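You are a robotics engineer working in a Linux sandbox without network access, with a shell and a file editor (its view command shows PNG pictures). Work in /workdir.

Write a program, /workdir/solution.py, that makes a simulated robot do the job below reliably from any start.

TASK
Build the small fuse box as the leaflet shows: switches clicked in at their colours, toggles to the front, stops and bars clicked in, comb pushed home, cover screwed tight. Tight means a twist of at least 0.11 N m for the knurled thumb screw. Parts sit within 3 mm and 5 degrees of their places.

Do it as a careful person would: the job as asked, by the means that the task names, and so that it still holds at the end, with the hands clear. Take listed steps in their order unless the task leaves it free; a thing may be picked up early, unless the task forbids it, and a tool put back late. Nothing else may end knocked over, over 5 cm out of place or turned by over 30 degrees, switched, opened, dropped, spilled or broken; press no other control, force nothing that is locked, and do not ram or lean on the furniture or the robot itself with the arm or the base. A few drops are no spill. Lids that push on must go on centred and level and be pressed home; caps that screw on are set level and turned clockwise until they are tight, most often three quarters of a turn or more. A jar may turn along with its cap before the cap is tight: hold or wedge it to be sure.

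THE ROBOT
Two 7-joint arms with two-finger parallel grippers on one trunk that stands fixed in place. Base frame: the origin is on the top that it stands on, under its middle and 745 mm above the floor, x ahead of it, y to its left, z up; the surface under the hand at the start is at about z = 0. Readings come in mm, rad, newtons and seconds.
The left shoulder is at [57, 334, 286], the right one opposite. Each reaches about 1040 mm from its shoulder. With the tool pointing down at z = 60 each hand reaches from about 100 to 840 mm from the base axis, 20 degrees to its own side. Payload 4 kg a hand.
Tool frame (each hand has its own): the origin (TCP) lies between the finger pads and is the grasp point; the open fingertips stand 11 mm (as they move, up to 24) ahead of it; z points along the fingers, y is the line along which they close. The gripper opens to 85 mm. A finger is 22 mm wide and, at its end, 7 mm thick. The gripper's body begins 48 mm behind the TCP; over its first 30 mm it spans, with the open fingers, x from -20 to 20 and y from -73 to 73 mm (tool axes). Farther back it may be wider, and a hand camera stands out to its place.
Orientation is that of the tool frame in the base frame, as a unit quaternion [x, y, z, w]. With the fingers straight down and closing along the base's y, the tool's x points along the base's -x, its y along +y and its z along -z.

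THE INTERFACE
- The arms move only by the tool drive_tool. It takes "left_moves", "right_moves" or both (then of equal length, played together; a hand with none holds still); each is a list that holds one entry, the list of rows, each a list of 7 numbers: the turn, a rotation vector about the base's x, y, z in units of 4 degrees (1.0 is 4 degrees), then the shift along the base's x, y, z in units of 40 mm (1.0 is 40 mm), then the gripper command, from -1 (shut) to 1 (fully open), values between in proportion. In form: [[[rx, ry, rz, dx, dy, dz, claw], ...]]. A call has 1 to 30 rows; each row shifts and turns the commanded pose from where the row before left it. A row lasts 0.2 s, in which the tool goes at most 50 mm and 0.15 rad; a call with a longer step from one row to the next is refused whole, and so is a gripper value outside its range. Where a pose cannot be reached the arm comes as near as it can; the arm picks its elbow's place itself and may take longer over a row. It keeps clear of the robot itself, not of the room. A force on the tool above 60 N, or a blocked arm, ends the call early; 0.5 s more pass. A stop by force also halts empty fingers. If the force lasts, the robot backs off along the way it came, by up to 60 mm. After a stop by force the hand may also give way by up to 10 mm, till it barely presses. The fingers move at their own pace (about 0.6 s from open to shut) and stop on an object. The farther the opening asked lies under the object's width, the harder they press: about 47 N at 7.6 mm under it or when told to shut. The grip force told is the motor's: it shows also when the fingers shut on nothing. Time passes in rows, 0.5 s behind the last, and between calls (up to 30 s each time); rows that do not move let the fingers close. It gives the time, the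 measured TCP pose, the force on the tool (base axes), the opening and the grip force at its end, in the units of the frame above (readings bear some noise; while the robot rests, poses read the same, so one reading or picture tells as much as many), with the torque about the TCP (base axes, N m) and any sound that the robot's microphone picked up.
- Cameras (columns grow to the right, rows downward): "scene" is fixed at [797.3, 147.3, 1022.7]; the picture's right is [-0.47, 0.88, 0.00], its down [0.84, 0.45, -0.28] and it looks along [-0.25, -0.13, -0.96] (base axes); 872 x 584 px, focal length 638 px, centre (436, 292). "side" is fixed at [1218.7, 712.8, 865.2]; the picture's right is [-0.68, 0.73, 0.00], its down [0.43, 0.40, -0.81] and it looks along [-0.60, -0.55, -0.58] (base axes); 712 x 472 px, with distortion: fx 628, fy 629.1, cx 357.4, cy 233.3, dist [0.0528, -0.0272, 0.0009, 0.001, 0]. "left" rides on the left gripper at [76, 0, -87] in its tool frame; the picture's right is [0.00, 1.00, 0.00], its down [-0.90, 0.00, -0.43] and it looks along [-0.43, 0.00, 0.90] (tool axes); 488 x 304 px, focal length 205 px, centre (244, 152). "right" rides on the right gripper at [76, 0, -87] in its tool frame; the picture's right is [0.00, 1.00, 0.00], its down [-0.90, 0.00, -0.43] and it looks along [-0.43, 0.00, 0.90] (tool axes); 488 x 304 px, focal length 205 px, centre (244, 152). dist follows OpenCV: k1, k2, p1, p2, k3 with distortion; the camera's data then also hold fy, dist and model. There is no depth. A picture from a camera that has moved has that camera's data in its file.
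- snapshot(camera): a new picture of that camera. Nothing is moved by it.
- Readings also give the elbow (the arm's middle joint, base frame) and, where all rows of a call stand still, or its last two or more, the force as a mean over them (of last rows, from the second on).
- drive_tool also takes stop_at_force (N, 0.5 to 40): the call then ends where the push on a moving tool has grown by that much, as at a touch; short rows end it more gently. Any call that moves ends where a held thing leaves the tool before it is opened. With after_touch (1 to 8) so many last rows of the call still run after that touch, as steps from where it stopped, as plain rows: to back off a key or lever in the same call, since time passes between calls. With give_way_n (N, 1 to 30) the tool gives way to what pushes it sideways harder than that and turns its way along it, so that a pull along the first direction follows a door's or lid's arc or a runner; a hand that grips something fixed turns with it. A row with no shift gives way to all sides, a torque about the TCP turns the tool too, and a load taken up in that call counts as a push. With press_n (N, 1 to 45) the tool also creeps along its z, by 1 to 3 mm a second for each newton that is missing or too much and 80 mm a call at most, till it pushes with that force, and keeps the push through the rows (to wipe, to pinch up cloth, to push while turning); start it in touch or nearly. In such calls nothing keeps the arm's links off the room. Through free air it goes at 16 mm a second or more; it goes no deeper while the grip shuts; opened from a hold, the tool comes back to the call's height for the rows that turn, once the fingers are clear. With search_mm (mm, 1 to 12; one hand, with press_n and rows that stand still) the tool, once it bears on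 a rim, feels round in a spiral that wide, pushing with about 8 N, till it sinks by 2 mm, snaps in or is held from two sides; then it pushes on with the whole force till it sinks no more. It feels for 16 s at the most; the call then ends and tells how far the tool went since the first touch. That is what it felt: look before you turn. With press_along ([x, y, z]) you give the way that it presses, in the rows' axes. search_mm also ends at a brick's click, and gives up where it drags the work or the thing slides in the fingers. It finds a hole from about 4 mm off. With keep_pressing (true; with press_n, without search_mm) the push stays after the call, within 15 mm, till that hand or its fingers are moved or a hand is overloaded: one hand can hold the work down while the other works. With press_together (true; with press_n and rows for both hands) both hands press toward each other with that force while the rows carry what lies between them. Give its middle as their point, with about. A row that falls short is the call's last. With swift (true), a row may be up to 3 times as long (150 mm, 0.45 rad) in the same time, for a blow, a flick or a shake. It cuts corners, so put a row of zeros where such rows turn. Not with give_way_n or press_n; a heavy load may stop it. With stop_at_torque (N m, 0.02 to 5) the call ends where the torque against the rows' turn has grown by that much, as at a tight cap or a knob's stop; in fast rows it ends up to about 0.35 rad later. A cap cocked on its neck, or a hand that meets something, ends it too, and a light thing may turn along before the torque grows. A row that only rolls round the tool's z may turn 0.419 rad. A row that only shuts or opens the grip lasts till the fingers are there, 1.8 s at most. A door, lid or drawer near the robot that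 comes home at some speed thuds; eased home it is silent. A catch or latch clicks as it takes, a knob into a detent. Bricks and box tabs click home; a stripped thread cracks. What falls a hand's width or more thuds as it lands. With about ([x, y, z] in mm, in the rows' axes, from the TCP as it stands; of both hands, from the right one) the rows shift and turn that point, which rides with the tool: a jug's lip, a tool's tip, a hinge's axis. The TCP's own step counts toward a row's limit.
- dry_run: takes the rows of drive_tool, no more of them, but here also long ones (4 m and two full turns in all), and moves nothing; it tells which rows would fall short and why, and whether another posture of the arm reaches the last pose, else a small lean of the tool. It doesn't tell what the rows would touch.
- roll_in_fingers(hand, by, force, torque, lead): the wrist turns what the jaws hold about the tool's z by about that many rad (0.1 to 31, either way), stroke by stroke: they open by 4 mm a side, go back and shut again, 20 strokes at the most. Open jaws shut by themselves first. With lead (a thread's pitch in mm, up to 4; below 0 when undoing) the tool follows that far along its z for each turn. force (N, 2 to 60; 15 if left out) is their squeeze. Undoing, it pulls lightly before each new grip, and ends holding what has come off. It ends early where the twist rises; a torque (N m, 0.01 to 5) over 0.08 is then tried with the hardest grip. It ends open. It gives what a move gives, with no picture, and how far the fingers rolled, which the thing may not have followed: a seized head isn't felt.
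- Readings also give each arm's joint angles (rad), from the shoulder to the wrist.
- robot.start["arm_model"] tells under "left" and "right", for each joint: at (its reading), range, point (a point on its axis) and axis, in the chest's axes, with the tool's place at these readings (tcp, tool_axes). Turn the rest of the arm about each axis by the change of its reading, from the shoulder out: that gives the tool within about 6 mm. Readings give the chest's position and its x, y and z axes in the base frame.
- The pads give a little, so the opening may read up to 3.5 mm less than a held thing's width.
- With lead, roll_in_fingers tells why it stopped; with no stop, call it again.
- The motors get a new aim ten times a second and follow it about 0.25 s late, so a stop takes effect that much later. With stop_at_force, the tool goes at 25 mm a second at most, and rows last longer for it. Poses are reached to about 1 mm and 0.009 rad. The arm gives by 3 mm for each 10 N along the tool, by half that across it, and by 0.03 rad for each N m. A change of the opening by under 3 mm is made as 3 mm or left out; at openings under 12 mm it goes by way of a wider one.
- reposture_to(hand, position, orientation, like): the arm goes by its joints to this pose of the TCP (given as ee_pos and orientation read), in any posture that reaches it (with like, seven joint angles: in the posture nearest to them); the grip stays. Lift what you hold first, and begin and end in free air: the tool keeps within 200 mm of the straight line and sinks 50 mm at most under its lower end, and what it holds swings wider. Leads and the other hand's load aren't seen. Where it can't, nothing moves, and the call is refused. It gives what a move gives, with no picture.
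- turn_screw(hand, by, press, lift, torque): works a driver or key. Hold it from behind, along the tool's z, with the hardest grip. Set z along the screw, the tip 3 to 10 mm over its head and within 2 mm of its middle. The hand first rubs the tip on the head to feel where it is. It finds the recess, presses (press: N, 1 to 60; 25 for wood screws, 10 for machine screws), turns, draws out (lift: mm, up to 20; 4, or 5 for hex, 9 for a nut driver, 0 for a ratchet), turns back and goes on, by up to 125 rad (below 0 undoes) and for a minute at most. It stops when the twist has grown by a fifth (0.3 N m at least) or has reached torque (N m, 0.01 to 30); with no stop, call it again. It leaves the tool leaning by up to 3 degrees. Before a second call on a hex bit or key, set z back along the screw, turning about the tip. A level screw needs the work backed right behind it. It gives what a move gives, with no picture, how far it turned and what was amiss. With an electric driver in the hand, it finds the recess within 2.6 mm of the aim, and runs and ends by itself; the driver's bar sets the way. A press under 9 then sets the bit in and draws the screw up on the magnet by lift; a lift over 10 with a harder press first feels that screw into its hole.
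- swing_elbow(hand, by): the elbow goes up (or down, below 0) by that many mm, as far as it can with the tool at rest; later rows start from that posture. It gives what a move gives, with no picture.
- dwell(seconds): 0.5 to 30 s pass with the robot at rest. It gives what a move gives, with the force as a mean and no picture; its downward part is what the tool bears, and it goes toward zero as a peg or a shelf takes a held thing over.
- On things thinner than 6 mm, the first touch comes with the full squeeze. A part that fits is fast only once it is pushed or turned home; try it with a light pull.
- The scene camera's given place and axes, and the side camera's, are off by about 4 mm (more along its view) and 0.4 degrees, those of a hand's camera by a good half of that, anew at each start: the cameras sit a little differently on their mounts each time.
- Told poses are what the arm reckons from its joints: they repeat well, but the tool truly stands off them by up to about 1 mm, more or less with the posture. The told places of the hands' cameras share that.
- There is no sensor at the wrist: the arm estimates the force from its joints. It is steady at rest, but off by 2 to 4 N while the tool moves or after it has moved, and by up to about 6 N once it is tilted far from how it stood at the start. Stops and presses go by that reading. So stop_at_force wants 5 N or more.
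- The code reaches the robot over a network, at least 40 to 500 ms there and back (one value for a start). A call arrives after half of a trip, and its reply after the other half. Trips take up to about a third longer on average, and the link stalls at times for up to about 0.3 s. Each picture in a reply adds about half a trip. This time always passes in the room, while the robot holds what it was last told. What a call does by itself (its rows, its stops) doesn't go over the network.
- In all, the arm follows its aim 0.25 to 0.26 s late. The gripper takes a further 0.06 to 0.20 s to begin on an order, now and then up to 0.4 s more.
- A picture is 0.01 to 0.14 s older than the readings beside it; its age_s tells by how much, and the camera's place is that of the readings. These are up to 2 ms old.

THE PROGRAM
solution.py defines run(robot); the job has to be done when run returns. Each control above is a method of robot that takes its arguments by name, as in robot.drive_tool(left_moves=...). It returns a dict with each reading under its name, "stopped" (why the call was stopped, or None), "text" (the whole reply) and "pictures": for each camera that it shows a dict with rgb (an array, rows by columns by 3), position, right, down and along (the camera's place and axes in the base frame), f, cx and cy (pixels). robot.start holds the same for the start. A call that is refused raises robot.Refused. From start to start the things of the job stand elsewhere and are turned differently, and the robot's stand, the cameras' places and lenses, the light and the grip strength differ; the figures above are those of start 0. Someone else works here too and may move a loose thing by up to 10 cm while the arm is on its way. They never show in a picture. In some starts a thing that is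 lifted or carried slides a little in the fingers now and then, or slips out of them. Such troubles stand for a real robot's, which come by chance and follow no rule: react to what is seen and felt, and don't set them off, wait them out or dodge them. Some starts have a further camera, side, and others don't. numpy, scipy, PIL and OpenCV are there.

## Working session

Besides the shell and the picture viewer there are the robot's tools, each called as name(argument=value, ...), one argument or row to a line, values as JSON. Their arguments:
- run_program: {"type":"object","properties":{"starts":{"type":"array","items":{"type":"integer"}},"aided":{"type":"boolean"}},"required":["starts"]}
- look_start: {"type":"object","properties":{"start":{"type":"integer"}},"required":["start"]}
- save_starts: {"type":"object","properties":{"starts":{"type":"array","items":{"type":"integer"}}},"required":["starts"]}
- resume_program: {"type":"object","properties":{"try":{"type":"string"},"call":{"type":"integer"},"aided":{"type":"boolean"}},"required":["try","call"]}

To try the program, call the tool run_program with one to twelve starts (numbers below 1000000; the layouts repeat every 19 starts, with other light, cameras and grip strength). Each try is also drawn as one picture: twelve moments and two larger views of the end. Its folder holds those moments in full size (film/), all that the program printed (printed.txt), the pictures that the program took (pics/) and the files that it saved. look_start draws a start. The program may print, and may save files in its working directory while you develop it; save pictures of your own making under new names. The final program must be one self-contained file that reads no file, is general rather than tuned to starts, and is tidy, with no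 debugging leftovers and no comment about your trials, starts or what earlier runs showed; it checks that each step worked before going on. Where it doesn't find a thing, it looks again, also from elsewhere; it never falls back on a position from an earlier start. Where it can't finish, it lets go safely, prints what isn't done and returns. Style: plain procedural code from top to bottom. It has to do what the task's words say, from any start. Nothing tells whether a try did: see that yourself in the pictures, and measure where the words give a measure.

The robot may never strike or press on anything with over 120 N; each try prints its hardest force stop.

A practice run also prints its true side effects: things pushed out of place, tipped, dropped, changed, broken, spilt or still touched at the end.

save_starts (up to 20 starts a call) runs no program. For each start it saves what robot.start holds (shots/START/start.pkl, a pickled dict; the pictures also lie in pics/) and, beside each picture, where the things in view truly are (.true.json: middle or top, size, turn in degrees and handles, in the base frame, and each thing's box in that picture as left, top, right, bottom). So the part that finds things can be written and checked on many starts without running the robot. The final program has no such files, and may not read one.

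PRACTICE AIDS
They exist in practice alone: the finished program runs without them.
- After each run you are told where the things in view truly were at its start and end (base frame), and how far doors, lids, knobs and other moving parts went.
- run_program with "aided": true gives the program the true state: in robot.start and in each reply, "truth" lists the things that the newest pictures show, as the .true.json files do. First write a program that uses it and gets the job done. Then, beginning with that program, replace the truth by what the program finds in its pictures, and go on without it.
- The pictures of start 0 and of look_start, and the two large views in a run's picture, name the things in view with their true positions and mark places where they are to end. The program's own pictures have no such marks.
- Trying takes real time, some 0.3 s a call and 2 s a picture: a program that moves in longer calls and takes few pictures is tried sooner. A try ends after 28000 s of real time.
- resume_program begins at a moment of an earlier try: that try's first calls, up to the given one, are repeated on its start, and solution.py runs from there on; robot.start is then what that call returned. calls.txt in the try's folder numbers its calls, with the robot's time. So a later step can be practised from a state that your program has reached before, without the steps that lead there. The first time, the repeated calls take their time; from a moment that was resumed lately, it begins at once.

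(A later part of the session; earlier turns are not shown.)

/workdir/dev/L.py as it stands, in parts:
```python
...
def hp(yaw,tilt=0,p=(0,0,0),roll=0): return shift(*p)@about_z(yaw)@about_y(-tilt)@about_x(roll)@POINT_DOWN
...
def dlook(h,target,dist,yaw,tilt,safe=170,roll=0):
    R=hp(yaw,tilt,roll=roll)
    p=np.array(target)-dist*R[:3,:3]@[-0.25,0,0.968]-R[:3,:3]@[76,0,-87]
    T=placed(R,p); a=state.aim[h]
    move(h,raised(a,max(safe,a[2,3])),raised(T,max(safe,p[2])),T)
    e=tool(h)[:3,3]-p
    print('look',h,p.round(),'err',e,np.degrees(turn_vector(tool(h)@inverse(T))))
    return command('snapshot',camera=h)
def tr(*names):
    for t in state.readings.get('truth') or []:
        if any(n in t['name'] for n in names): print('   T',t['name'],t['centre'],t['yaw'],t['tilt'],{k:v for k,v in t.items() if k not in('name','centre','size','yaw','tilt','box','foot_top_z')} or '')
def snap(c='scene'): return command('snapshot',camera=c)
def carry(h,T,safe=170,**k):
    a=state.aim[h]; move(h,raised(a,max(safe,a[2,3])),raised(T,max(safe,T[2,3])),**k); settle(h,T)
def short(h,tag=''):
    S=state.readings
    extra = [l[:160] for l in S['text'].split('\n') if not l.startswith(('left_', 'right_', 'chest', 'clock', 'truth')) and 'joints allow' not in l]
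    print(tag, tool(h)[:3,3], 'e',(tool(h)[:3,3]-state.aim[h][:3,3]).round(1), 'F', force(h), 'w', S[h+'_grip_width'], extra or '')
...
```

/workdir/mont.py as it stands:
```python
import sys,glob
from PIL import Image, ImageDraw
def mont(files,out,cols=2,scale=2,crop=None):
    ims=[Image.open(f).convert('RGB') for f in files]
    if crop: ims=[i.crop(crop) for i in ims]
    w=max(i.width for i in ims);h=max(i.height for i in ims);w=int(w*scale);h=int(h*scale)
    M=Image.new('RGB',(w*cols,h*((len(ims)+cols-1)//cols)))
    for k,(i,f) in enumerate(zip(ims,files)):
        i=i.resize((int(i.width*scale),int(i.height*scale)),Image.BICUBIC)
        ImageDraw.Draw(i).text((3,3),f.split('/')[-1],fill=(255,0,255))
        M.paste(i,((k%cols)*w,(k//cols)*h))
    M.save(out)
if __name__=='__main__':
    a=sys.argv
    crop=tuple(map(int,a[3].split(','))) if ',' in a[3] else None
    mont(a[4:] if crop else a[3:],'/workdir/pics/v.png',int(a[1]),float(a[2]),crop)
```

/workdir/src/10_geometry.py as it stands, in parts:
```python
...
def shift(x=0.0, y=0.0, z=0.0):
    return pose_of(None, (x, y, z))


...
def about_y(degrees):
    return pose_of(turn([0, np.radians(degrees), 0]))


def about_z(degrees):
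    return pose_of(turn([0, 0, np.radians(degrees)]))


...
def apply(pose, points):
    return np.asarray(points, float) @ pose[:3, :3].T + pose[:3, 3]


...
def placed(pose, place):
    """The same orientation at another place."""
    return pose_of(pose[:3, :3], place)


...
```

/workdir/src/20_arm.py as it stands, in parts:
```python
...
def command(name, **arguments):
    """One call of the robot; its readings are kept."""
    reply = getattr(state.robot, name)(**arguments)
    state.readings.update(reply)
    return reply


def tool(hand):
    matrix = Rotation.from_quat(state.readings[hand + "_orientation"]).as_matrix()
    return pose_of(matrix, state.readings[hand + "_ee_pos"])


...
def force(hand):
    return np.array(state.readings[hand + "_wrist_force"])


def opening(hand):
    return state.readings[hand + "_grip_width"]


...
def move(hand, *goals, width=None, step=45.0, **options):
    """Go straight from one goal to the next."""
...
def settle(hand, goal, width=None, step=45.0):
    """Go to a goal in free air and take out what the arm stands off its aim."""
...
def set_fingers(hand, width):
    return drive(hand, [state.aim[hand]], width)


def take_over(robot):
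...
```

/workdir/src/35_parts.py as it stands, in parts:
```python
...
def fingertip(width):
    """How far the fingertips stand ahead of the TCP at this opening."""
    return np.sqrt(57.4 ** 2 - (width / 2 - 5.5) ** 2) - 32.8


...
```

```bash
cd /workdir; ls runs/014_start15/pics runs/014_start15/film; tail -32 runs/014_start15/calls.txt | tr '\n' ';'; python3 mont.py 2 1.6 $(ls runs/014_start15/pics/*_right.png | head -4) $(ls runs/014_start15/pics/*_left.png | head -1)
```

```text
runs/014_start15/film:
00_343s.png
01_364s.png
02_384s.png
03_405s.png
04_427s.png
05_442s.png
06_464s.png
07_477s.png
08_486s.png
09_502s.png
10_521s.png
11_522s.png

runs/014_start15/pics:
339_scene.json
339_scene.png
344_right.json
344_right.png
352_left.json
352_left.png
353_scene.json
353_scene.png
363_right.json
363_right.png
364_scene.json
364_scene.png
369_scene.json
369_scene.png
374_right.json
374_right.png
380_right.json
380_right.png
381_scene.json
381_scene.png
386_right.json
386_right.png
395_right.json
395_right.png
396_scene.json
396_scene.png
320 478.5 s drive_tool;321 480.1 s drive_tool;322 481.9 s drive_tool;323 485.2 s drive_tool;324 485.7 s snapshot;325 489.5 s drive_tool;326 490.8 s drive_tool;327 491.9 s drive_tool;328 493.1 s drive_tool;329 493.6 s snapshot;330 495.2 s drive_tool;331 496.4 s drive_tool;332 497.6 s drive_tool;333 499.2 s drive_tool;334 500.9 s drive_tool;335 501.3 s snapshot;336 502.1 s snapshot;337 505.4 s drive_tool;338 506.8 s drive_tool;339 508.8 s drive_tool;340 510.0 s drive_tool;341 510.5 s snapshot;342 512.0 s drive_tool;343 513.1 s drive_tool;344 514.4 s drive_tool;345 515.6 s drive_tool;346 516.8 s drive_tool;347 518.0 s drive_tool;348 519.1 s drive_tool;349 520.3 s drive_tool;350 520.7 s snapshot;351 521.5 s snapshot;
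```

View /workdir/pics/v.png

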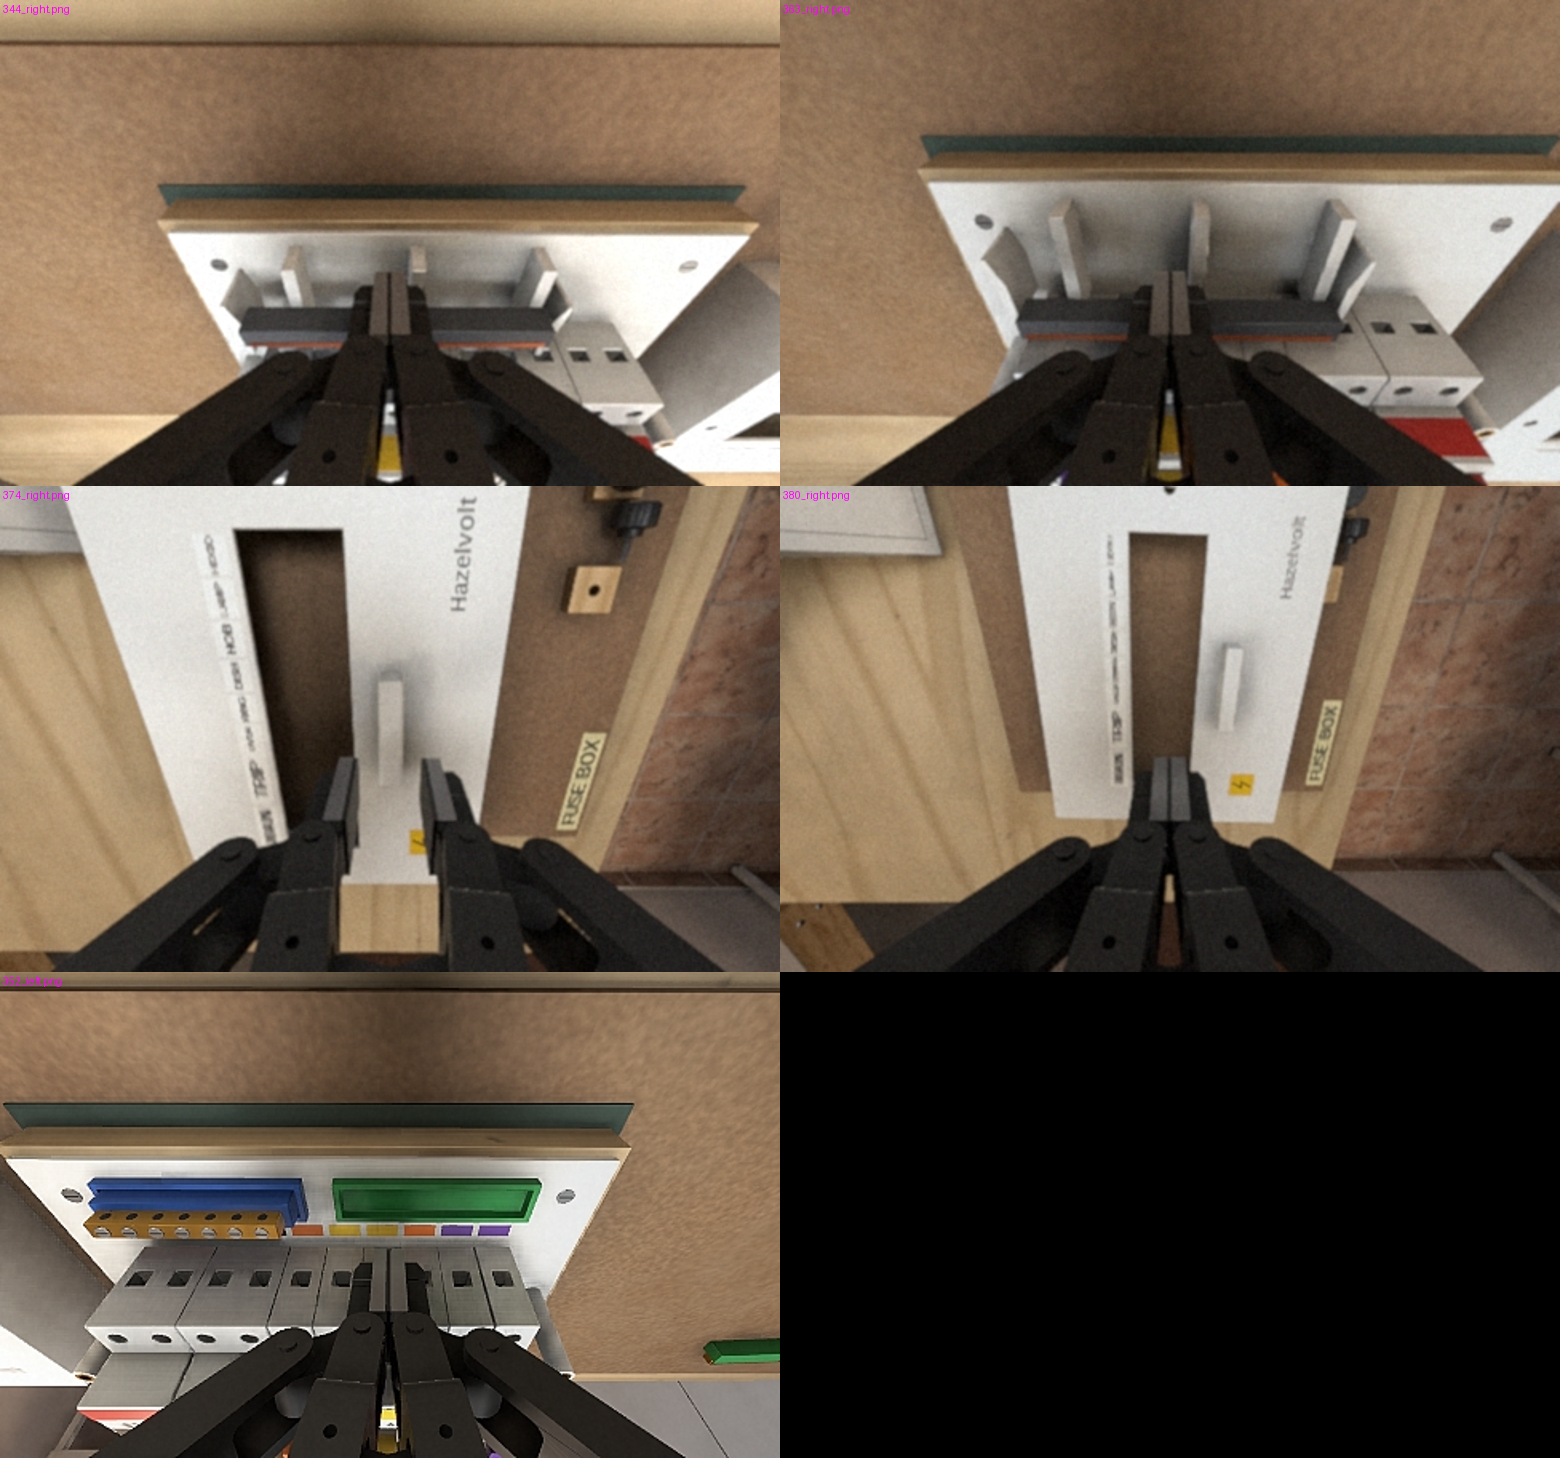

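```bash
cd /workdir; cat > solution.py <<'EOF'
import sys; sys.path.insert(0, '/workdir/dev')
from L import *
import pickle
def both(dl,dr):
    rows={h+'_moves':[[[0,0,0,*map(float,np.array(d)/40),-1]]] for h,d in(('left',dl),('right',dr))}
    r=command('drive_tool',**rows)
    state.aim['left']=shift(*dl)@state.aim['left']; state.aim['right']=shift(*dr)@state.aim['right']
    return r
def run(robot):
    if 'arm_model' not in robot.start: robot.start['arm_model']=pickle.load(open('/workdir/shots/15/start.pkl','rb'))['arm_model']
    take_over(robot)
    B=shift(443.6,-61,11)@about_z(90)
    def corner(y,z,face): return B@shift(29.5,y,z)@about_z(-90*face+180)@about_y(-15)@POINT_DOWN@shift(11,0,-24.5)
    R=corner(-74,46,1); Lf=corner(50,53,-1)
    h='right'; move(h,shift(0,0,70)@R,width=0); settle(h,R)
    h='left'; carry(h,shift(0,0,70)@Lf,width=0,safe=200); settle(h,Lf)
    move('right',corner(-50,46,1),step=4); short('right','slid')
    for i in range(12):
        r=both((3,0,0.3),(-3.6,0.2,-0.35)); 
        print(i,tool('left')[:3,3],force('left'),tool('right')[:3,3],force('right'),[l for l in r['text'].split('\n') if 'heard' in l or 'stopp' in l])
        if 'heard' in r['text'] or r['stopped'] or force('right')[0]>48: break
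    snap('right'); snap(); tr('comb','base')
    both((-3*i-6,0,-0.3*i),(3.6*i+6,0,0.35*i))
    move('right',shift(20,0,100)@state.aim['right']); move('left',shift(-10,0,100)@state.aim['left']); move('left',hp(0,0,(450,300,250)))
    dlook('right',apply(B,(27,-45,50)),150,-180,0)
    snap(); tr('comb','base')
    h='right'
    P=shift(407,-350,9)@about_z(90); G=shift(0,HANDLE_Y,51.5+24.5)@about_z(180)@POINT_DOWN
    carry(h,shift(0,0,50)@P@G,width=24,safe=180)
    settle(h,P@G); set_fingers(h,0); short(h,'grip')
    for z in (3,6,10,15,22,30):
        move(h,shift(0,0,z)@P@G,step=2); snap(h); short(h,f'lift{z}'); print('     T',state.readings['right_ft_torque']); tr('cover')
    command('dwell',seconds=5); snap(h); short(h,'later'); tr('cover')
    move(h,P@G,step=4); set_fingers(h,24); move(h,shift(0,0,50)@P@G)
    G=shift(0,HANDLE_Y+3,51.5+fingertip(58))@about_z(90)@POINT_DOWN
    carry(h,shift(0,0,50)@P@G,width=72,safe=120)
    settle(h,P@G); set_fingers(h,0); short(h,'grip')
    for z in (3,6,10,15,22,30):
        move(h,shift(0,0,z)@P@G,step=2); snap(h); short(h,f'lift{z}'); print('     T',state.readings['right_ft_torque']); tr('cover')
    command('dwell',seconds=5); snap(h); short(h,'later'); tr('cover')
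    move(h,P@G,step=4); set_fingers(h,72); move(h,shift(0,0,50)@P@G)
EOF
```

```text
(no output)
```

resume_program(
  try="013_start15",
  call=294,
  aided=true,
)

```text
start 15: the program ran to its end; ended at 570 s after 83 calls; force stops 0; side effects: none; picture: runs/015_start15/film.png
truly, at the start (base frame, mm): fuse box base middle [443.0, -60.0, 46.0], turned 90.0 degrees; busbar comb middle [554.0, -395.0, 16.0], turned 90.0 degrees; fuse box cover middle [407.0, -350.0, 43.0], turned 90.0 degrees; main switch middle [467.0, 175.0, 46.0], turned 90.0 degrees; earth trip middle [467.0, 243.0, 46.0], turned 90.0 degrees; orange breaker middle [350.0, 115.0, 46.0], turned 90.0 degrees; yellow breaker middle [350.0, 165.0, 46.0], turned 90.0 degrees; yellow breaker middle [467.0, 115.0, 46.0], turned 90.0 degrees; orange breaker middle [350.0, 265.0, 46.0], turned 90.0 degrees; purple breaker middle [350.0, 215.0, 46.0], turned 90.0 degrees; purple breaker middle [350.0, 315.0, 46.0], turned 90.0 degrees; rail end stop middle [446.0, 315.0, 26.0], turned 180.0 degrees; rail end stop middle [488.0, 315.0, 26.0], turned 180.0 degrees; neutral bar middle [555.0, 155.0, 20.0], turned 90.0 degrees; earth bar middle [546.0, 280.0, 16.0], turned 93.0 degrees; knurled thumb screw middle [560.0, -270.0, 22.0], turned 148.0 degrees
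truly, at the end (base frame, mm): fuse box base middle [442.0, -62.0, 46.0], turned 90.0 degrees; busbar comb middle [480.0, -36.0, 56.0], turned 90.0 degrees; fuse box cover middle [408.0, -349.0, 43.0], turned 90.0 degrees; main switch middle [437.0, -134.0, 72.0], turned 90.0 degrees; earth trip middle [437.0, -98.0, 72.0], turned 90.0 degrees; orange breaker middle [437.0, -71.0, 72.0], turned 90.0 degrees; yellow breaker middle [437.0, -35.0, 72.0], turned 90.0 degrees; yellow breaker middle [437.0, -53.0, 72.0], turned 90.0 degrees; orange breaker middle [437.0, -17.0, 72.0], turned 90.0 degrees; purple breaker middle [437.0, 1.0, 72.0], turned 90.0 degrees; purple breaker middle [437.0, 19.0, 72.0], turned 90.0 degrees; rail end stop middle [437.0, -157.0, 52.0], turned -90.0 degrees; rail end stop middle [437.0, 32.0, 52.0], turned -90.0 degrees; neutral bar middle [366.0, -112.0, 44.0], turned 90.0 degrees; earth bar middle [547.0, 280.0, 16.0], turned 94.0 degrees; knurled thumb screw middle [572.0, -258.0, 20.0], turned -180.0 degrees
 1.03 -5.5  -1.26]
   T fuse box base [442.0, -62.0, 46.0] 90.0 0 
   T busbar comb [480.0, -36.0, 56.0] 90.0 0 
grip [ 446.  -349.6   85.3] e [0.  0.4 0.3] F [-0.5 -0.5  0. ] w 11.9 ['stops so far: 1']
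lift3 [ 445.8 -349.8   86.5] e [-0.2  0.2 -1.5] F [ 0.2 -1.1 -2.8] w 11.9 ['taken']
     T [0.26, 0.03, -0.08]
   T fuse box cover [407.0, -350.0, 44.0] 90.0 0 
lift6 [ 446.1 -349.5   90.9] e [ 0.1  0.5 -0.1] F [ 0.5 -0.4 -4.5] w 11.9 ['taken']
     T [0.09, 0.1, -0.24]
   T fuse box cover [407.0, -350.0, 49.0] 90.0 0 
lift10 [ 446.4 -349.6   95.5] e [0.4 0.4 0.5] F [ 0.7  0.1 -4.5] w 11.9 ['taken']
     T [0.11, 0.16, -0.2]
   T fuse box cover [407.0, -350.0, 53.0] 90.0 0 
lift15 [ 445.8 -349.4   99.8] e [-0.2  0.6 -0.2] F [ 0.7  0.1 -3.7] w 11.9 ['taken']
     T [0.11, 0.13, -0.23]
   T fuse box cover [407.0, -350.0, 58.0] 90.0 0 
lift22 [ 445.9 -350.6  106.9] e [-0.1 -0.6 -0.1] F [ 0.8  0.2 -3.5] w 11.9 ['taken']
     T [0.01, 0.09, -0.16]
   T fuse box cover [407.0, -351.0, 65.0] 90.0 0 
lift30 [ 446.3 -349.9  115. ] e [0.3 0.1 0. ] F [ 0.6  0.  -3.2] w 11.9 ['taken']
     T [-0.03, 0.02, -0.18]
   T fuse box cover [407.0, -350.0, 73.0] 90.0 0 
later [ 446.1 -349.9  114.8] e [ 0.1  0.1 -0.2] F [ 0.5  0.  -3.1] w 11.9 ['taken']
   T fuse box cover [407.0, -350.0, 73.0] 90.0 0 
grip [ 442.6 -349.5   79.9] e [-0.4  0.5 -0.2] F [ 0.6 -0.8  0. ] w 60.0 ['stops so far: 1']
lift3 [ 442.4 -349.7   82.7] e [-0.6  0.3 -0.4] F [ 1.1  0.8 -3. ] w 60.0 ['taken']
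     T [-0.04, 0.09, -0.04]
   T fuse box cover [407.0, -349.0, 46.0] 90.0 0 
lift6 [ 442.  -349.7   85.1] e [-1.   0.3 -1. ] F [ 0.7  0.9 -3.5] w 60.0 ['taken']
     T [0.01, 0.09, -0.18]
   T fuse box cover [407.0, -349.0, 50.0] 90.0 0 
lift10 [ 443.  -349.4   89.9] e [ 0.   0.6 -0.2] F [ 1.1  0.5 -2.5] w 60.0 ['taken']
     T [0.08, 0.2, -0.24]
   T fuse box cover [407.0, -349.0, 54.0] 90.0 0 
lift15 [ 442.9 -349.4   94.8] e [-0.1  0.6 -0.3] F [ 1.2  0.9 -2.6] w 60.0 ['taken']
     T [-0.04, 0.16, -0.25]
   T fuse box cover [407.0, -349.0, 59.0] 90.0 0 
lift22 [ 442.7 -349.6  102. ] e [-0.3  0.4 -0.1] F [ 1.3  0.6 -3. ] w 60.0 ['taken']
     T [-0.07, 0.22, -0.24]
   T fuse box cover [407.0, -350.0, 66.0] 90.0 0 
lift30 [ 442.7 -349.7  110. ] e [-0.3  0.3 -0.1] F [ 0.8  0.6 -2.2] w 60.0 ['taken']
     T [-0.11, 0.03, -0.28]
   T fuse box cover [407.0, -350.0, 74.0] 90.0 0 
later [ 442.8 -349.7  110.1] e [-0.2  0.3  0. ] F [ 0.9  0.6 -2.2] w 60.0 ['taken']
   T fuse box cover [407.0, -350.0, 74.0] 90.0 0
```

```bash
cd /workdir; head -26 runs/015_start15/printed.txt
```

```text
slid [510.9 -32.1  77.6] e [ 0.3 -0.6 -0.2] F [ 2.6  0.8 -0.1] w 0.0 
0 [380.1 -31.7  85.3] [0.4 0.7 0.7] [510.4 -32.1  77.7] [ 7.4  0.5 -0.1] []
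1 [380.  -31.7  85.3] [-3.9  1.6  1.6] [509.5 -32.2  77.8] [11.3  1.2  0.1] []
2 [379.6 -31.8  85.4] [-8.7  1.4  2. ] [508.6 -32.4  78.1] [16.1  1.8  0.3] []
3 [379.6 -31.9  85.5] [-12.7   1.7   3.6] [508.1 -32.6  78.3] [21.5  2.7  0.2] []
4 [379.6 -32.   85.5] [-17.2   2.6   5.3] [507.9 -32.5  78.4] [25.1  2.2  0.2] []
5 [379.7 -32.1  85.6] [-22.2   3.3   6.9] [507.7 -32.6  78.6] [28.7  2.   0.2] []
6 [379.9 -32.2  85.7] [-27.4   3.2   6.2] [507.4 -32.7  78.7] [30.3  0.2  0.4] []
7 [380.  -32.2  85.8] [-33.3   3.2   7.3] [507.2 -33.1  78.7] [32.6 -1.7  0.2] []
8 [380.2 -32.   85.6] [-37.2   3.7   8.5] [507.1 -33.1  78.8] [33.7 -3.7  0.2] []
9 [380.4 -32.   85.7] [-42.1   4.8  10.1] [506.9 -33.1  78.9] [35.3 -5.5  0.2] []
10 [380.6 -32.1  85.7] [-46.4   5.6  11.7] [506.8 -33.2  79.1] [37.1 -7.   2.2] []
11 [379.7 -32.   85.6] [-0.6  0.7  2.4] [506.7 -33.4  79. ] [-0.6  0.5  0.5] ['heard: pop', 'stopped in row 1 (right hand): the arm was blocked; the commanded pose is now the measured one']
   T fuse box base [442.0, -62.0, 46.0] 90.0 0 
   T busbar comb [480.0, -36.0, 56.0] 90.0 0 
look right [450. -34. 119.] err [39.6 -4.2  5.3] [ 1.03 -5.5  -1.26]
   T fuse box base [442.0, -62.0, 46.0] 90.0 0 
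   T busbar comb [480.0, -36.0, 56.0] 90.0 0 
grip [ 446.  -349.6   85.3] e [0.  0.4 0.3] F [-0.5 -0.5  0. ] w 11.9 ['stops so far: 1']
lift3 [ 445.8 -349.8   86.5] e [-0.2  0.2 -1.5] F [ 0.2 -1.1 -2.8] w 11.9 ['taken']
     T [0.26, 0.03, -0.08]
   T fuse box cover [407.0, -350.0, 44.0] 90.0 0 
lift6 [ 446.1 -349.5   90.9] e [ 0.1  0.5 -0.1] F [ 0.5 -0.4 -4.5] w 11.9 ['taken']
     T [0.09, 0.1, -0.24]
   T fuse box cover [407.0, -350.0, 49.0] 90.0 0 
lift10 [ 446.4 -349.6   95.5] e [0.4 0.4 0.5] F [ 0.7  0.1 -4.5] w 11.9 ['taken']
```

```bash
cd /workdir
cat > solution.py <<'EOF'
import sys; sys.path.insert(0, '/workdir/dev')
from L import *
import pickle
def both(dl,dr):
    rows={h+'_moves':[[[0,0,0,*map(float,np.array(d)/40),-1]]] for h,d in(('left',dl),('right',dr))}
    r=command('drive_tool',**rows)
    state.aim['left']=shift(*dl)@state.aim['left']; state.aim['right']=shift(*dr)@state.aim['right']
    if r['stopped']: state.aim={h:tool(h) for h in HANDS}
    return r
def getB():
    snap(); t=[t for t in state.readings['truth'] if t['name']=='fuse box base'][0]
    return shift(*t['centre'][:2],11)@about_z(t['yaw'])
def run(robot):
    if 'arm_model' not in robot.start: robot.start['arm_model']=pickle.load(open('/workdir/shots/15/start.pkl','rb'))['arm_model']
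    take_over(robot)
    def corner(y,z,face,lean): return B@shift(29.5,y,z)@about_z(-90*face+180)@about_y(-lean)@POINT_DOWN@shift(11,0,-24.5)
    def look(tag):
        T=B@shift(27,-115,130)@about_z(-90)@POINT_DOWN
        carry('right',T,safe=150,width=0); snap('right'); print(tag); tr('comb','base')
    for most in (6,22,50):
        B=getB()
        R=corner(-76,48,1,22); Lf=corner(50,56,-1,22)
        h='right'; carry(h,shift(0,0,70)@R,width=0,safe=150); settle(h,R)
        h='left'; carry(h,shift(0,0,70)@Lf,width=0,safe=200); settle(h,Lf)
        move('right',corner(-50.5,48,1,22),step=4)
        for i in range(13):
            r=both((3,0,0.3),(-3.3,0,-0.35)); 
            print(i,round(tool('right')[0,3]-tool('left')[0,3],1),tool('left')[:3,3],force('left'),tool('right')[:3,3],force('right'),[l for l in r['text'].split('\n') if 'heard' in l or 'stopp' in l])
            if 'heard' in r['text'] or r['stopped'] or -force('left')[0]>most: break
        both(tool('left')[:3,3]-state.aim['left'][:3,3]-[4,0,0],tool('right')[:3,3]-state.aim['right'][:3,3]+[4,0,0])
        move('right',shift(20,0,100)@state.aim['right']); move('left',shift(-10,0,100)@state.aim['left']); move('left',hp(0,0,(450,300,250)))
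        B=getB(); look('pushed')
        T=B@shift(18,-51,50.2+24.5)@about_z(90)@POINT_DOWN
        h='right'; carry(h,shift(0,0,4)@T,safe=150); move(h,shift(0,0,-4)@T); short(h,'press'); move(h,shift(12,0,-4)@T,step=2); short(h,'drag'); move(h,shift(12,0,60)@T)
        look('dragged')
EOF
```

```text
(no output)
```

resume_program(
  try="013_start15",
  call=294,
  aided=true,
)

```text
start 15: the program ran to its end; ended at 675 s after 130 calls; force stops 0; side effects: none; picture: runs/016_start15/film.png
truly, at the start (base frame, mm): fuse box base middle [443.0, -60.0, 46.0], turned 90.0 degrees; busbar comb middle [554.0, -395.0, 16.0], turned 90.0 degrees; fuse box cover middle [407.0, -350.0, 43.0], turned 90.0 degrees; main switch middle [467.0, 175.0, 46.0], turned 90.0 degrees; earth trip middle [467.0, 243.0, 46.0], turned 90.0 degrees; orange breaker middle [350.0, 115.0, 46.0], turned 90.0 degrees; yellow breaker middle [350.0, 165.0, 46.0], turned 90.0 degrees; yellow breaker middle [467.0, 115.0, 46.0], turned 90.0 degrees; orange breaker middle [350.0, 265.0, 46.0], turned 90.0 degrees; purple breaker middle [350.0, 215.0, 46.0], turned 90.0 degrees; purple breaker middle [350.0, 315.0, 46.0], turned 90.0 degrees; rail end stop middle [446.0, 315.0, 26.0], turned 180.0 degrees; rail end stop middle [488.0, 315.0, 26.0], turned 180.0 degrees; neutral bar middle [555.0, 155.0, 20.0], turned 90.0 degrees; earth bar middle [546.0, 280.0, 16.0], turned 93.0 degrees; knurled thumb screw middle [560.0, -270.0, 22.0], turned 148.0 degrees
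truly, at the end (base frame, mm): fuse box base middle [449.0, -65.0, 46.0], turned 91.0 degrees; busbar comb middle [498.0, -37.0, 56.0], turned 91.0 degrees; fuse box cover middle [407.0, -351.0, 43.0], turned 90.0 degrees; main switch middle [446.0, -137.0, 72.0], turned 91.0 degrees; earth trip middle [445.0, -101.0, 72.0], turned 91.0 degrees; orange breaker middle [444.0, -74.0, 72.0], turned 91.0 degrees; yellow breaker middle [444.0, -38.0, 73.0], turned 91.0 degrees; yellow breaker middle [444.0, -56.0, 72.0], turned 91.0 degrees; orange breaker middle [443.0, -20.0, 72.0], turned 91.0 degrees; purple breaker middle [442.0, -2.0, 72.0], turned 91.0 degrees; purple breaker middle [442.0, 16.0, 72.0], turned 91.0 degrees; rail end stop middle [446.0, -159.0, 52.0], turned -89.0 degrees; rail end stop middle [442.0, 30.0, 52.0], turned -89.0 degrees; neutral bar middle [374.0, -116.0, 44.0], turned 91.0 degrees; earth bar middle [548.0, 280.0, 16.0], turned 94.0 degrees; knurled thumb screw middle [572.0, -258.0, 20.0], turned -180.0 degrees
.5 4.8] F [-1.4 -0.3  8.7] w 0.0 
drag [507.7 -41.9  86.6] e [0.7 1.1 4.9] F [-1.5  0.2  9.5] w 0.0 
dragged
   T fuse box base [444.0, -61.0, 46.0] 90.0 0 
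   T busbar comb [494.0, -36.0, 56.0] 90.0 0 
0 135.4 [377.4 -31.9  85.8] [-0.3  0.8 -1.3] [512.8 -31.3  77.1] [5.4 2.6 0.1] []
1 134.2 [378.2 -32.4  85.9] [-3.9  0.6  0.4] [512.4 -31.4  77.3] [ 9.8  3.4 -0.2] []
2 133.7 [378.4 -32.5  86.1] [-9.1  1.7  0.1] [512.1 -31.8  77.7] [15.   4.3 -0.4] []
3 133.4 [378.2 -32.8  86.2] [-12.9   3.    2.1] [511.6 -32.1  77.9] [19.   4.2 -0.4] []
4 133.0 [378.4 -32.8  86.2] [-17.5   3.3   2.9] [511.4 -32.2  77.8] [22.3  4.3 -0.4] []
5 133.0 [378.  -33.3  86.3] [-24.2   4.4   5.2] [511.  -32.7  78. ] [26.7  5.1 -0.3] []
pushed
   T fuse box base [443.0, -62.0, 46.0] 90.0 0 
   T busbar comb [482.0, -37.0, 56.0] 90.0 0 
press [494.3 -44.3  86.6] e [ 0.3 -0.3  4.9] F [0.1 0.  6.1] w 0.0 
drag [505.3 -43.2  86.5] e [-0.7  0.8  4.8] F [-2.4  0.1  8.1] w 0.0 
dragged
   T fuse box base [444.0, -62.0, 46.0] 90.0 0 
   T busbar comb [493.0, -36.0, 56.0] 90.0 0 
0 135.0 [377.1 -32.7  85.3] [ 0.3  0.2 -0.2] [512.1 -32.5  77.4] [3.4 0.  0.5] []
1 134.4 [377.3 -32.7  85.3] [-5.1  1.1  1.6] [511.7 -32.5  77.6] [8.2 0.7 0.1] []
2 134.1 [377.5 -32.7  85.5] [-9.5  2.7  0.6] [511.6 -33.   77.6] [12.1  0.6  0.1] []
3 133.7 [377.6 -32.8  85.5] [-13.5   3.3   1.4] [511.3 -33.1  77.8] [17.   1.6 -0.1] []
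4 132.9 [377.9 -32.9  85.5] [-20.    3.    2.3] [510.8 -33.3  77.9] [21.8  2.2 -0.3] []
5 132.6 [378.  -33.   85.6] [-25.5   4.5   3.5] [510.6 -33.5  78.1] [26.   2.6 -0.4] []
6 132.5 [378.2 -33.3  85.7] [-28.4   6.    2.9] [510.7 -34.   78.4] [27.9  0.5 -0.4] []
7 132.2 [378.4 -33.4  85.8] [-34.2   8.1   5.3] [510.6 -34.2  78.6] [29.  -0.8 -0.7] []
8 132.2 [378.6 -33.9  86.1] [-39.2   8.9   6.8] [510.8 -34.5  78.7] [31.2 -2.8 -0.9] []
9 131.7 [379.  -33.9  86.1] [-43.7   8.5   7.6] [510.7 -34.6  78.7] [33.8 -4.4  1.5] []
10 132.5 [382.9 -36.2  86.2] [-1.3  1.1  0.7] [515.4 -32.8  79.2] [ 1.3  0.4 -0.8] ['heard: pop', 'stopped in row 1 (right hand): the arm was blocked; the commanded pose is now the measured one']
pushed
   T fuse box base [449.0, -65.0, 46.0] 91.0 0 
   T busbar comb [487.0, -37.0, 56.0] 91.0 0 
press [499.7 -45.5  86.4] e [0.  0.6 4.7] F [-1.3 -1.3  9.5] w 0.0 ['stops so far: 1']
drag [510.4 -44.7  86.6] e [-1.3  1.4  4.9] F [-3.   0.2  8.5] w 0.0 ['stops so far: 1']
dragged
   T fuse box base [449.0, -65.0, 46.0] 91.0 0 
   T busbar comb [498.0, -37.0, 56.0] 91.0 0
```

```bash
cd /workdir; head -30 runs/016_start15/printed.txt; python3 mont.py 2 2 100,20,388,200 $(ls runs/016_start15/pics/*_right.png)
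```

```text
0 135.7 [377.3 -31.1  86.2] [ 2.   1.7 -0.6] [513.  -31.3  76.8] [4.4 0.7 1. ] []
1 134.4 [378.1 -31.4  86.5] [-3.3  2.   0.7] [512.5 -31.4  77. ] [10.2  2.1  0.8] []
2 133.9 [378.2 -31.4  86.6] [-8.3  2.4  2. ] [512.1 -31.9  77.3] [14.3  2.2  0.9] []
pushed
   T fuse box base [444.0, -61.0, 46.0] 90.0 0 
   T busbar comb [482.0, -35.0, 56.0] 90.0 0 
press [495.8 -42.5  86.5] e [0.8 0.5 4.8] F [-1.4 -0.3  8.7] w 0.0 
drag [507.7 -41.9  86.6] e [0.7 1.1 4.9] F [-1.5  0.2  9.5] w 0.0 
dragged
   T fuse box base [444.0, -61.0, 46.0] 90.0 0 
   T busbar comb [494.0, -36.0, 56.0] 90.0 0 
0 135.4 [377.4 -31.9  85.8] [-0.3  0.8 -1.3] [512.8 -31.3  77.1] [5.4 2.6 0.1] []
1 134.2 [378.2 -32.4  85.9] [-3.9  0.6  0.4] [512.4 -31.4  77.3] [ 9.8  3.4 -0.2] []
2 133.7 [378.4 -32.5  86.1] [-9.1  1.7  0.1] [512.1 -31.8  77.7] [15.   4.3 -0.4] []
3 133.4 [378.2 -32.8  86.2] [-12.9   3.    2.1] [511.6 -32.1  77.9] [19.   4.2 -0.4] []
4 133.0 [378.4 -32.8  86.2] [-17.5   3.3   2.9] [511.4 -32.2  77.8] [22.3  4.3 -0.4] []
5 133.0 [378.  -33.3  86.3] [-24.2   4.4   5.2] [511.  -32.7  78. ] [26.7  5.1 -0.3] []
pushed
   T fuse box base [443.0, -62.0, 46.0] 90.0 0 
   T busbar comb [482.0, -37.0, 56.0] 90.0 0 
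press [494.3 -44.3  86.6] e [ 0.3 -0.3  4.9] F [0.1 0.  6.1] w 0.0 
drag [505.3 -43.2  86.5] e [-0.7  0.8  4.8] F [-2.4  0.1  8.1] w 0.0 
dragged
   T fuse box base [444.0, -62.0, 46.0] 90.0 0 
   T busbar comb [493.0, -36.0, 56.0] 90.0 0 
0 135.0 [377.1 -32.7  85.3] [ 0.3  0.2 -0.2] [512.1 -32.5  77.4] [3.4 0.  0.5] []
1 134.4 [377.3 -32.7  85.3] [-5.1  1.1  1.6] [511.7 -32.5  77.6] [8.2 0.7 0.1] []
2 134.1 [377.5 -32.7  85.5] [-9.5  2.7  0.6] [511.6 -33.   77.6] [12.1  0.6  0.1] []
3 133.7 [377.6 -32.8  85.5] [-13.5   3.3   1.4] [511.3 -33.1  77.8] [17.   1.6 -0.1] []
4 132.9 [377.9 -32.9  85.5] [-20.    3.    2.3] [510.8 -33.3  77.9] [21.8  2.2 -0.3] []
```

View /workdir/pics/v.png

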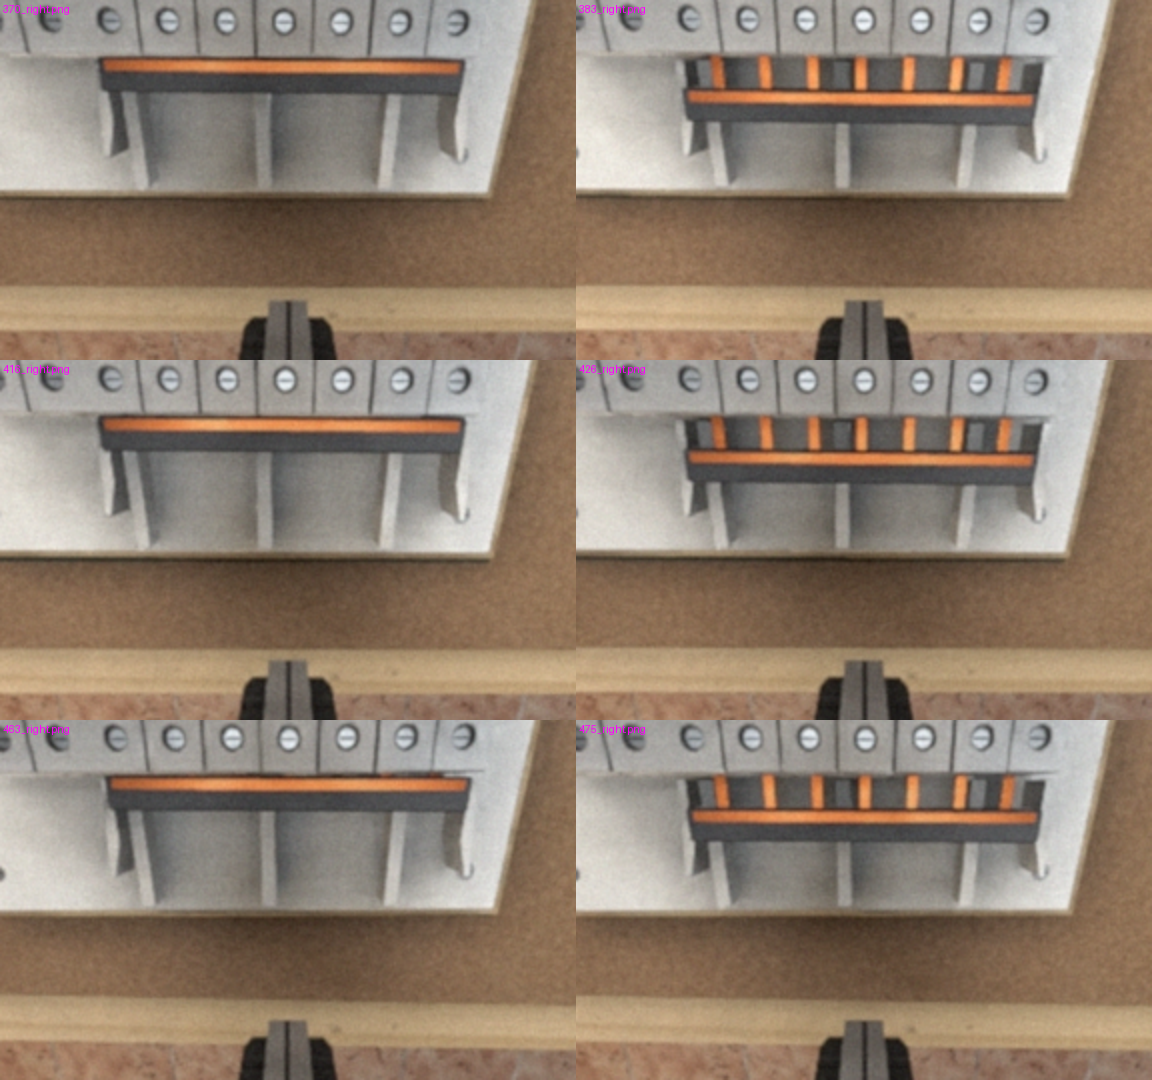

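```bash
cd /workdir
grep -n snapshot runs/016_start15/calls.txt | sed -n '20,40p' | tr '\n' ';'
cat > solution.py <<'EOF'
import sys; sys.path.insert(0, '/workdir/dev')
from L import *
import pickle
def getB():
    snap(); t=[t for t in state.readings['truth'] if t['name']=='fuse box base'][0]
    return shift(*t['centre'][:2],11)@about_z(t['yaw'])
def txt(): return [l[:300] for l in state.readings['text'].split('\n') if not l.startswith(('left_', 'right_', 'chest', 'clock', 'truth'))]
def run(robot):
    if 'arm_model' not in robot.start: robot.start['arm_model']=pickle.load(open('/workdir/shots/15/start.pkl','rb'))['arm_model']
    take_over(robot)
    h='right'; B=getB()
    P=shift(407,-350,9)@about_z(90); G=shift(0,HANDLE_Y+3,51.5+fingertip(60))@about_z(-90)@POINT_DOWN
    carry(h,shift(0,0,40)@P@G,width=72,safe=160); snap(h)
    settle(h,P@G); set_fingers(h,0); short(h,'grip')
    move(h,shift(0,0,110)@P@G,step=15); short(h,'lifted'); snap(h); tr('cover')
    if opening(h)<50: return
    S=B@shift(0,0,PLATE_TOP)
    move(h,shift(0,0,90)@S@G,step=25); settle(h,shift(0,0,32)@S@G,step=15); snap(h); tr('cover','base')
    for z in (24,20,16,12,8,4,0,-4):
        move(h,shift(0,0,z)@S@G); short(h,f'z{z}')
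        if force(h)[2]>8: break
    snap(h); snap(); tr('cover','base')
    if z>5: return
    move(h,tool(h)); set_fingers(h,72); move(h,shift(0,0,50)@state.aim[h]); snap(h)
    B=getB(); tr('cover','base')
    P=shift(560,-230,10); G=shift(0,0,14+fingertip(22))@POINT_DOWN
    carry(h,shift(0,0,40)@P@G,width=34,safe=170); snap(h); settle(h,P@G); set_fingers(h,0); short(h,'grip')
    move(h,shift(0,0,20)@P@G,step=8); snap(h)
    S=placed(np.eye(4),apply(B,(-POST_X,RAIL_Y,PLATE_TOP+COVER_TOP)))
    carry(h,shift(0,0,4)@S@G,safe=170); snap(h)
    for z in (1,-1,-3,-5,-7,-9):
        move(h,shift(0,0,z)@S@G); short(h,f'z{z}')
        if force(h)[2]>7: break
    snap(h)
EOF
```

```text
246:246 370.9 s snapshot;259:259 393.0 s snapshot;278:278 421.5 s snapshot;287:287 434.7 s snapshot;293:293 441.6 s snapshot;294:294 442.3 s snapshot;295:295 442.9 s snapshot;318:318 481.0 s snapshot;323:323 491.1 s snapshot;335:335 515.7 s snapshot;336:336 516.4 s snapshot;362:362 560.0 s snapshot;367:367 570.1 s snapshot;376:376 591.2 s snapshot;377:377 592.0 s snapshot;408:408 641.2 s snapshot;412:412 650.1 s snapshot;424:424 675.0 s snapshot;
```

resume_program(
  try="016_start15",
  call=323,
  aided=true,
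)

```text
start 15: the program ran to its end; ended at 564 s after 55 calls; force stops 0; side effects: fusebox thumb1 is still touched; picture: runs/017_start15/film.png
truly, at the start (base frame, mm): fuse box base middle [443.0, -60.0, 46.0], turned 90.0 degrees; busbar comb middle [554.0, -395.0, 16.0], turned 90.0 degrees; fuse box cover middle [407.0, -350.0, 43.0], turned 90.0 degrees; main switch middle [467.0, 175.0, 46.0], turned 90.0 degrees; earth trip middle [467.0, 243.0, 46.0], turned 90.0 degrees; orange breaker middle [350.0, 115.0, 46.0], turned 90.0 degrees; yellow breaker middle [350.0, 165.0, 46.0], turned 90.0 degrees; yellow breaker middle [467.0, 115.0, 46.0], turned 90.0 degrees; orange breaker middle [350.0, 265.0, 46.0], turned 90.0 degrees; purple breaker middle [350.0, 215.0, 46.0], turned 90.0 degrees; purple breaker middle [350.0, 315.0, 46.0], turned 90.0 degrees; rail end stop middle [446.0, 315.0, 26.0], turned 180.0 degrees; rail end stop middle [488.0, 315.0, 26.0], turned 180.0 degrees; neutral bar middle [555.0, 155.0, 20.0], turned 90.0 degrees; earth bar middle [546.0, 280.0, 16.0], turned 93.0 degrees; knurled thumb screw middle [560.0, -270.0, 22.0], turned 148.0 degrees
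truly, at the end (base frame, mm): fuse box base middle [445.0, -62.0, 46.0], turned 90.0 degrees; busbar comb middle [483.0, -36.0, 56.0], turned 90.0 degrees; fuse box cover middle [445.0, -62.0, 67.0], turned 90.0 degrees; main switch middle [440.0, -134.0, 72.0], turned 90.0 degrees; earth trip middle [440.0, -98.0, 72.0], turned 90.0 degrees; orange breaker middle [440.0, -71.0, 72.0], turned 90.0 degrees; yellow breaker middle [440.0, -35.0, 72.0], turned 90.0 degrees; yellow breaker middle [440.0, -53.0, 72.0], turned 90.0 degrees; orange breaker middle [440.0, -17.0, 72.0], turned 90.0 degrees; purple breaker middle [440.0, 1.0, 72.0], turned 90.0 degrees; purple breaker middle [440.0, 19.0, 72.0], turned 89.0 degrees; rail end stop middle [440.0, 33.0, 52.0], turned -90.0 degrees; earth bar middle [547.0, 280.0, 16.0], turned 94.0 degrees; knurled thumb screw middle [572.0, -259.0, 20.0], turned 179.0 degrees; knurled thumb screw middle [440.0, -175.0, 89.0], turned 77.0 degrees; fuse box kit board middle [450.0, -60.0, 11.0], turned 90.0 degrees
grip [ 443.4 -349.6   79.5] e [ 0.4  0.4 -0.1] F [-0.3  0.7 -0.5] w 60.0 
lifted [ 442.6 -349.8  189.8] e [-0.4  0.2  0.2] F [ 1.1  0.  -3. ] w 60.0 
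   T fuse box cover [407.0, -350.0, 154.0] 90.0 0 
   T fuse box base [444.0, -61.0, 46.0] 90.0 0 
   T fuse box cover [444.0, -61.0, 99.0] 90.0 0 
z24 [480.6 -61.1 127.2] e [ 0.6 -0.1 -0.2] F [ 0.1 -0.2 -1.9] w 60.0 
z20 [480.4 -61.2 123. ] e [ 0.4 -0.2 -0.4] F [ 0.   0.2 -1.8] w 60.0 
z16 [480.8 -61.  119. ] e [ 0.8  0.  -0.4] F [ 0.5  0.5 -2.5] w 60.0 
z12 [480.  -61.5 115.1] e [ 0.  -0.5 -0.3] F [ 0.9  0.5 -2.1] w 60.0 
z8 [480.  -61.5 110.8] e [ 0.  -0.5 -0.6] F [ 0.6  0.2 -1.4] w 60.0 
z4 [480.3 -61.4 106.5] e [ 0.3 -0.4 -0.9] F [ 0.3 -0.1 -2.3] w 60.0 
z0 [480.7 -61.3 103.6] e [ 0.7 -0.3  0.2] F [ 0.  -0.4 -1.5] w 60.0 
z-4 [481.2 -61.  103.5] e [1.2 0.  4.1] F [-0.8 -0.9  4.3] w 60.0 
   T fuse box base [444.0, -61.0, 46.0] 90.0 0 
   T fuse box cover [445.0, -60.0, 67.0] 90.0 0 
   T fuse box base [444.0, -61.0, 46.0] 90.0 0 
   T fuse box cover [445.0, -61.0, 67.0] 89.0 0 
grip [ 562.  -232.8   54.9] e [ 2.  -2.8  6.6] F [-2.9 -6.9 30.2] w 22.3 
z1 [ 439.  -174.2  122.2] e [0.  0.1 0.1] F [0.3 0.2 0.8] w 21.5 
z-1 [ 439.2 -174.3  120.1] e [ 0.2  0.  -0. ] F [-0.7  0.3  1. ] w 21.5 
z-3 [ 439.4 -174.4  118.7] e [ 0.4 -0.1  0.6] F [-0.3  0.1  0.9] w 21.5 
z-5 [ 439.4 -174.3  116.3] e [0.4 0.  0.2] F [-0.6 -0.3  0.6] w 21.5 
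z-7 [ 438.9 -175.   114.1] e [-0.1 -0.7 -0. ] F [-0.6 -0.8 -0.7] w 21.2 
z-9 [ 438.9 -175.   114.1] e [-0.1 -0.7  2. ] F [-1.9 -1.4  4.6] w 21.2
```

```bash
cd /workdir; python3 mont.py 3 1.3 $(ls runs/017_start15/pics/*_right.png)
```

```text
(no output)
```

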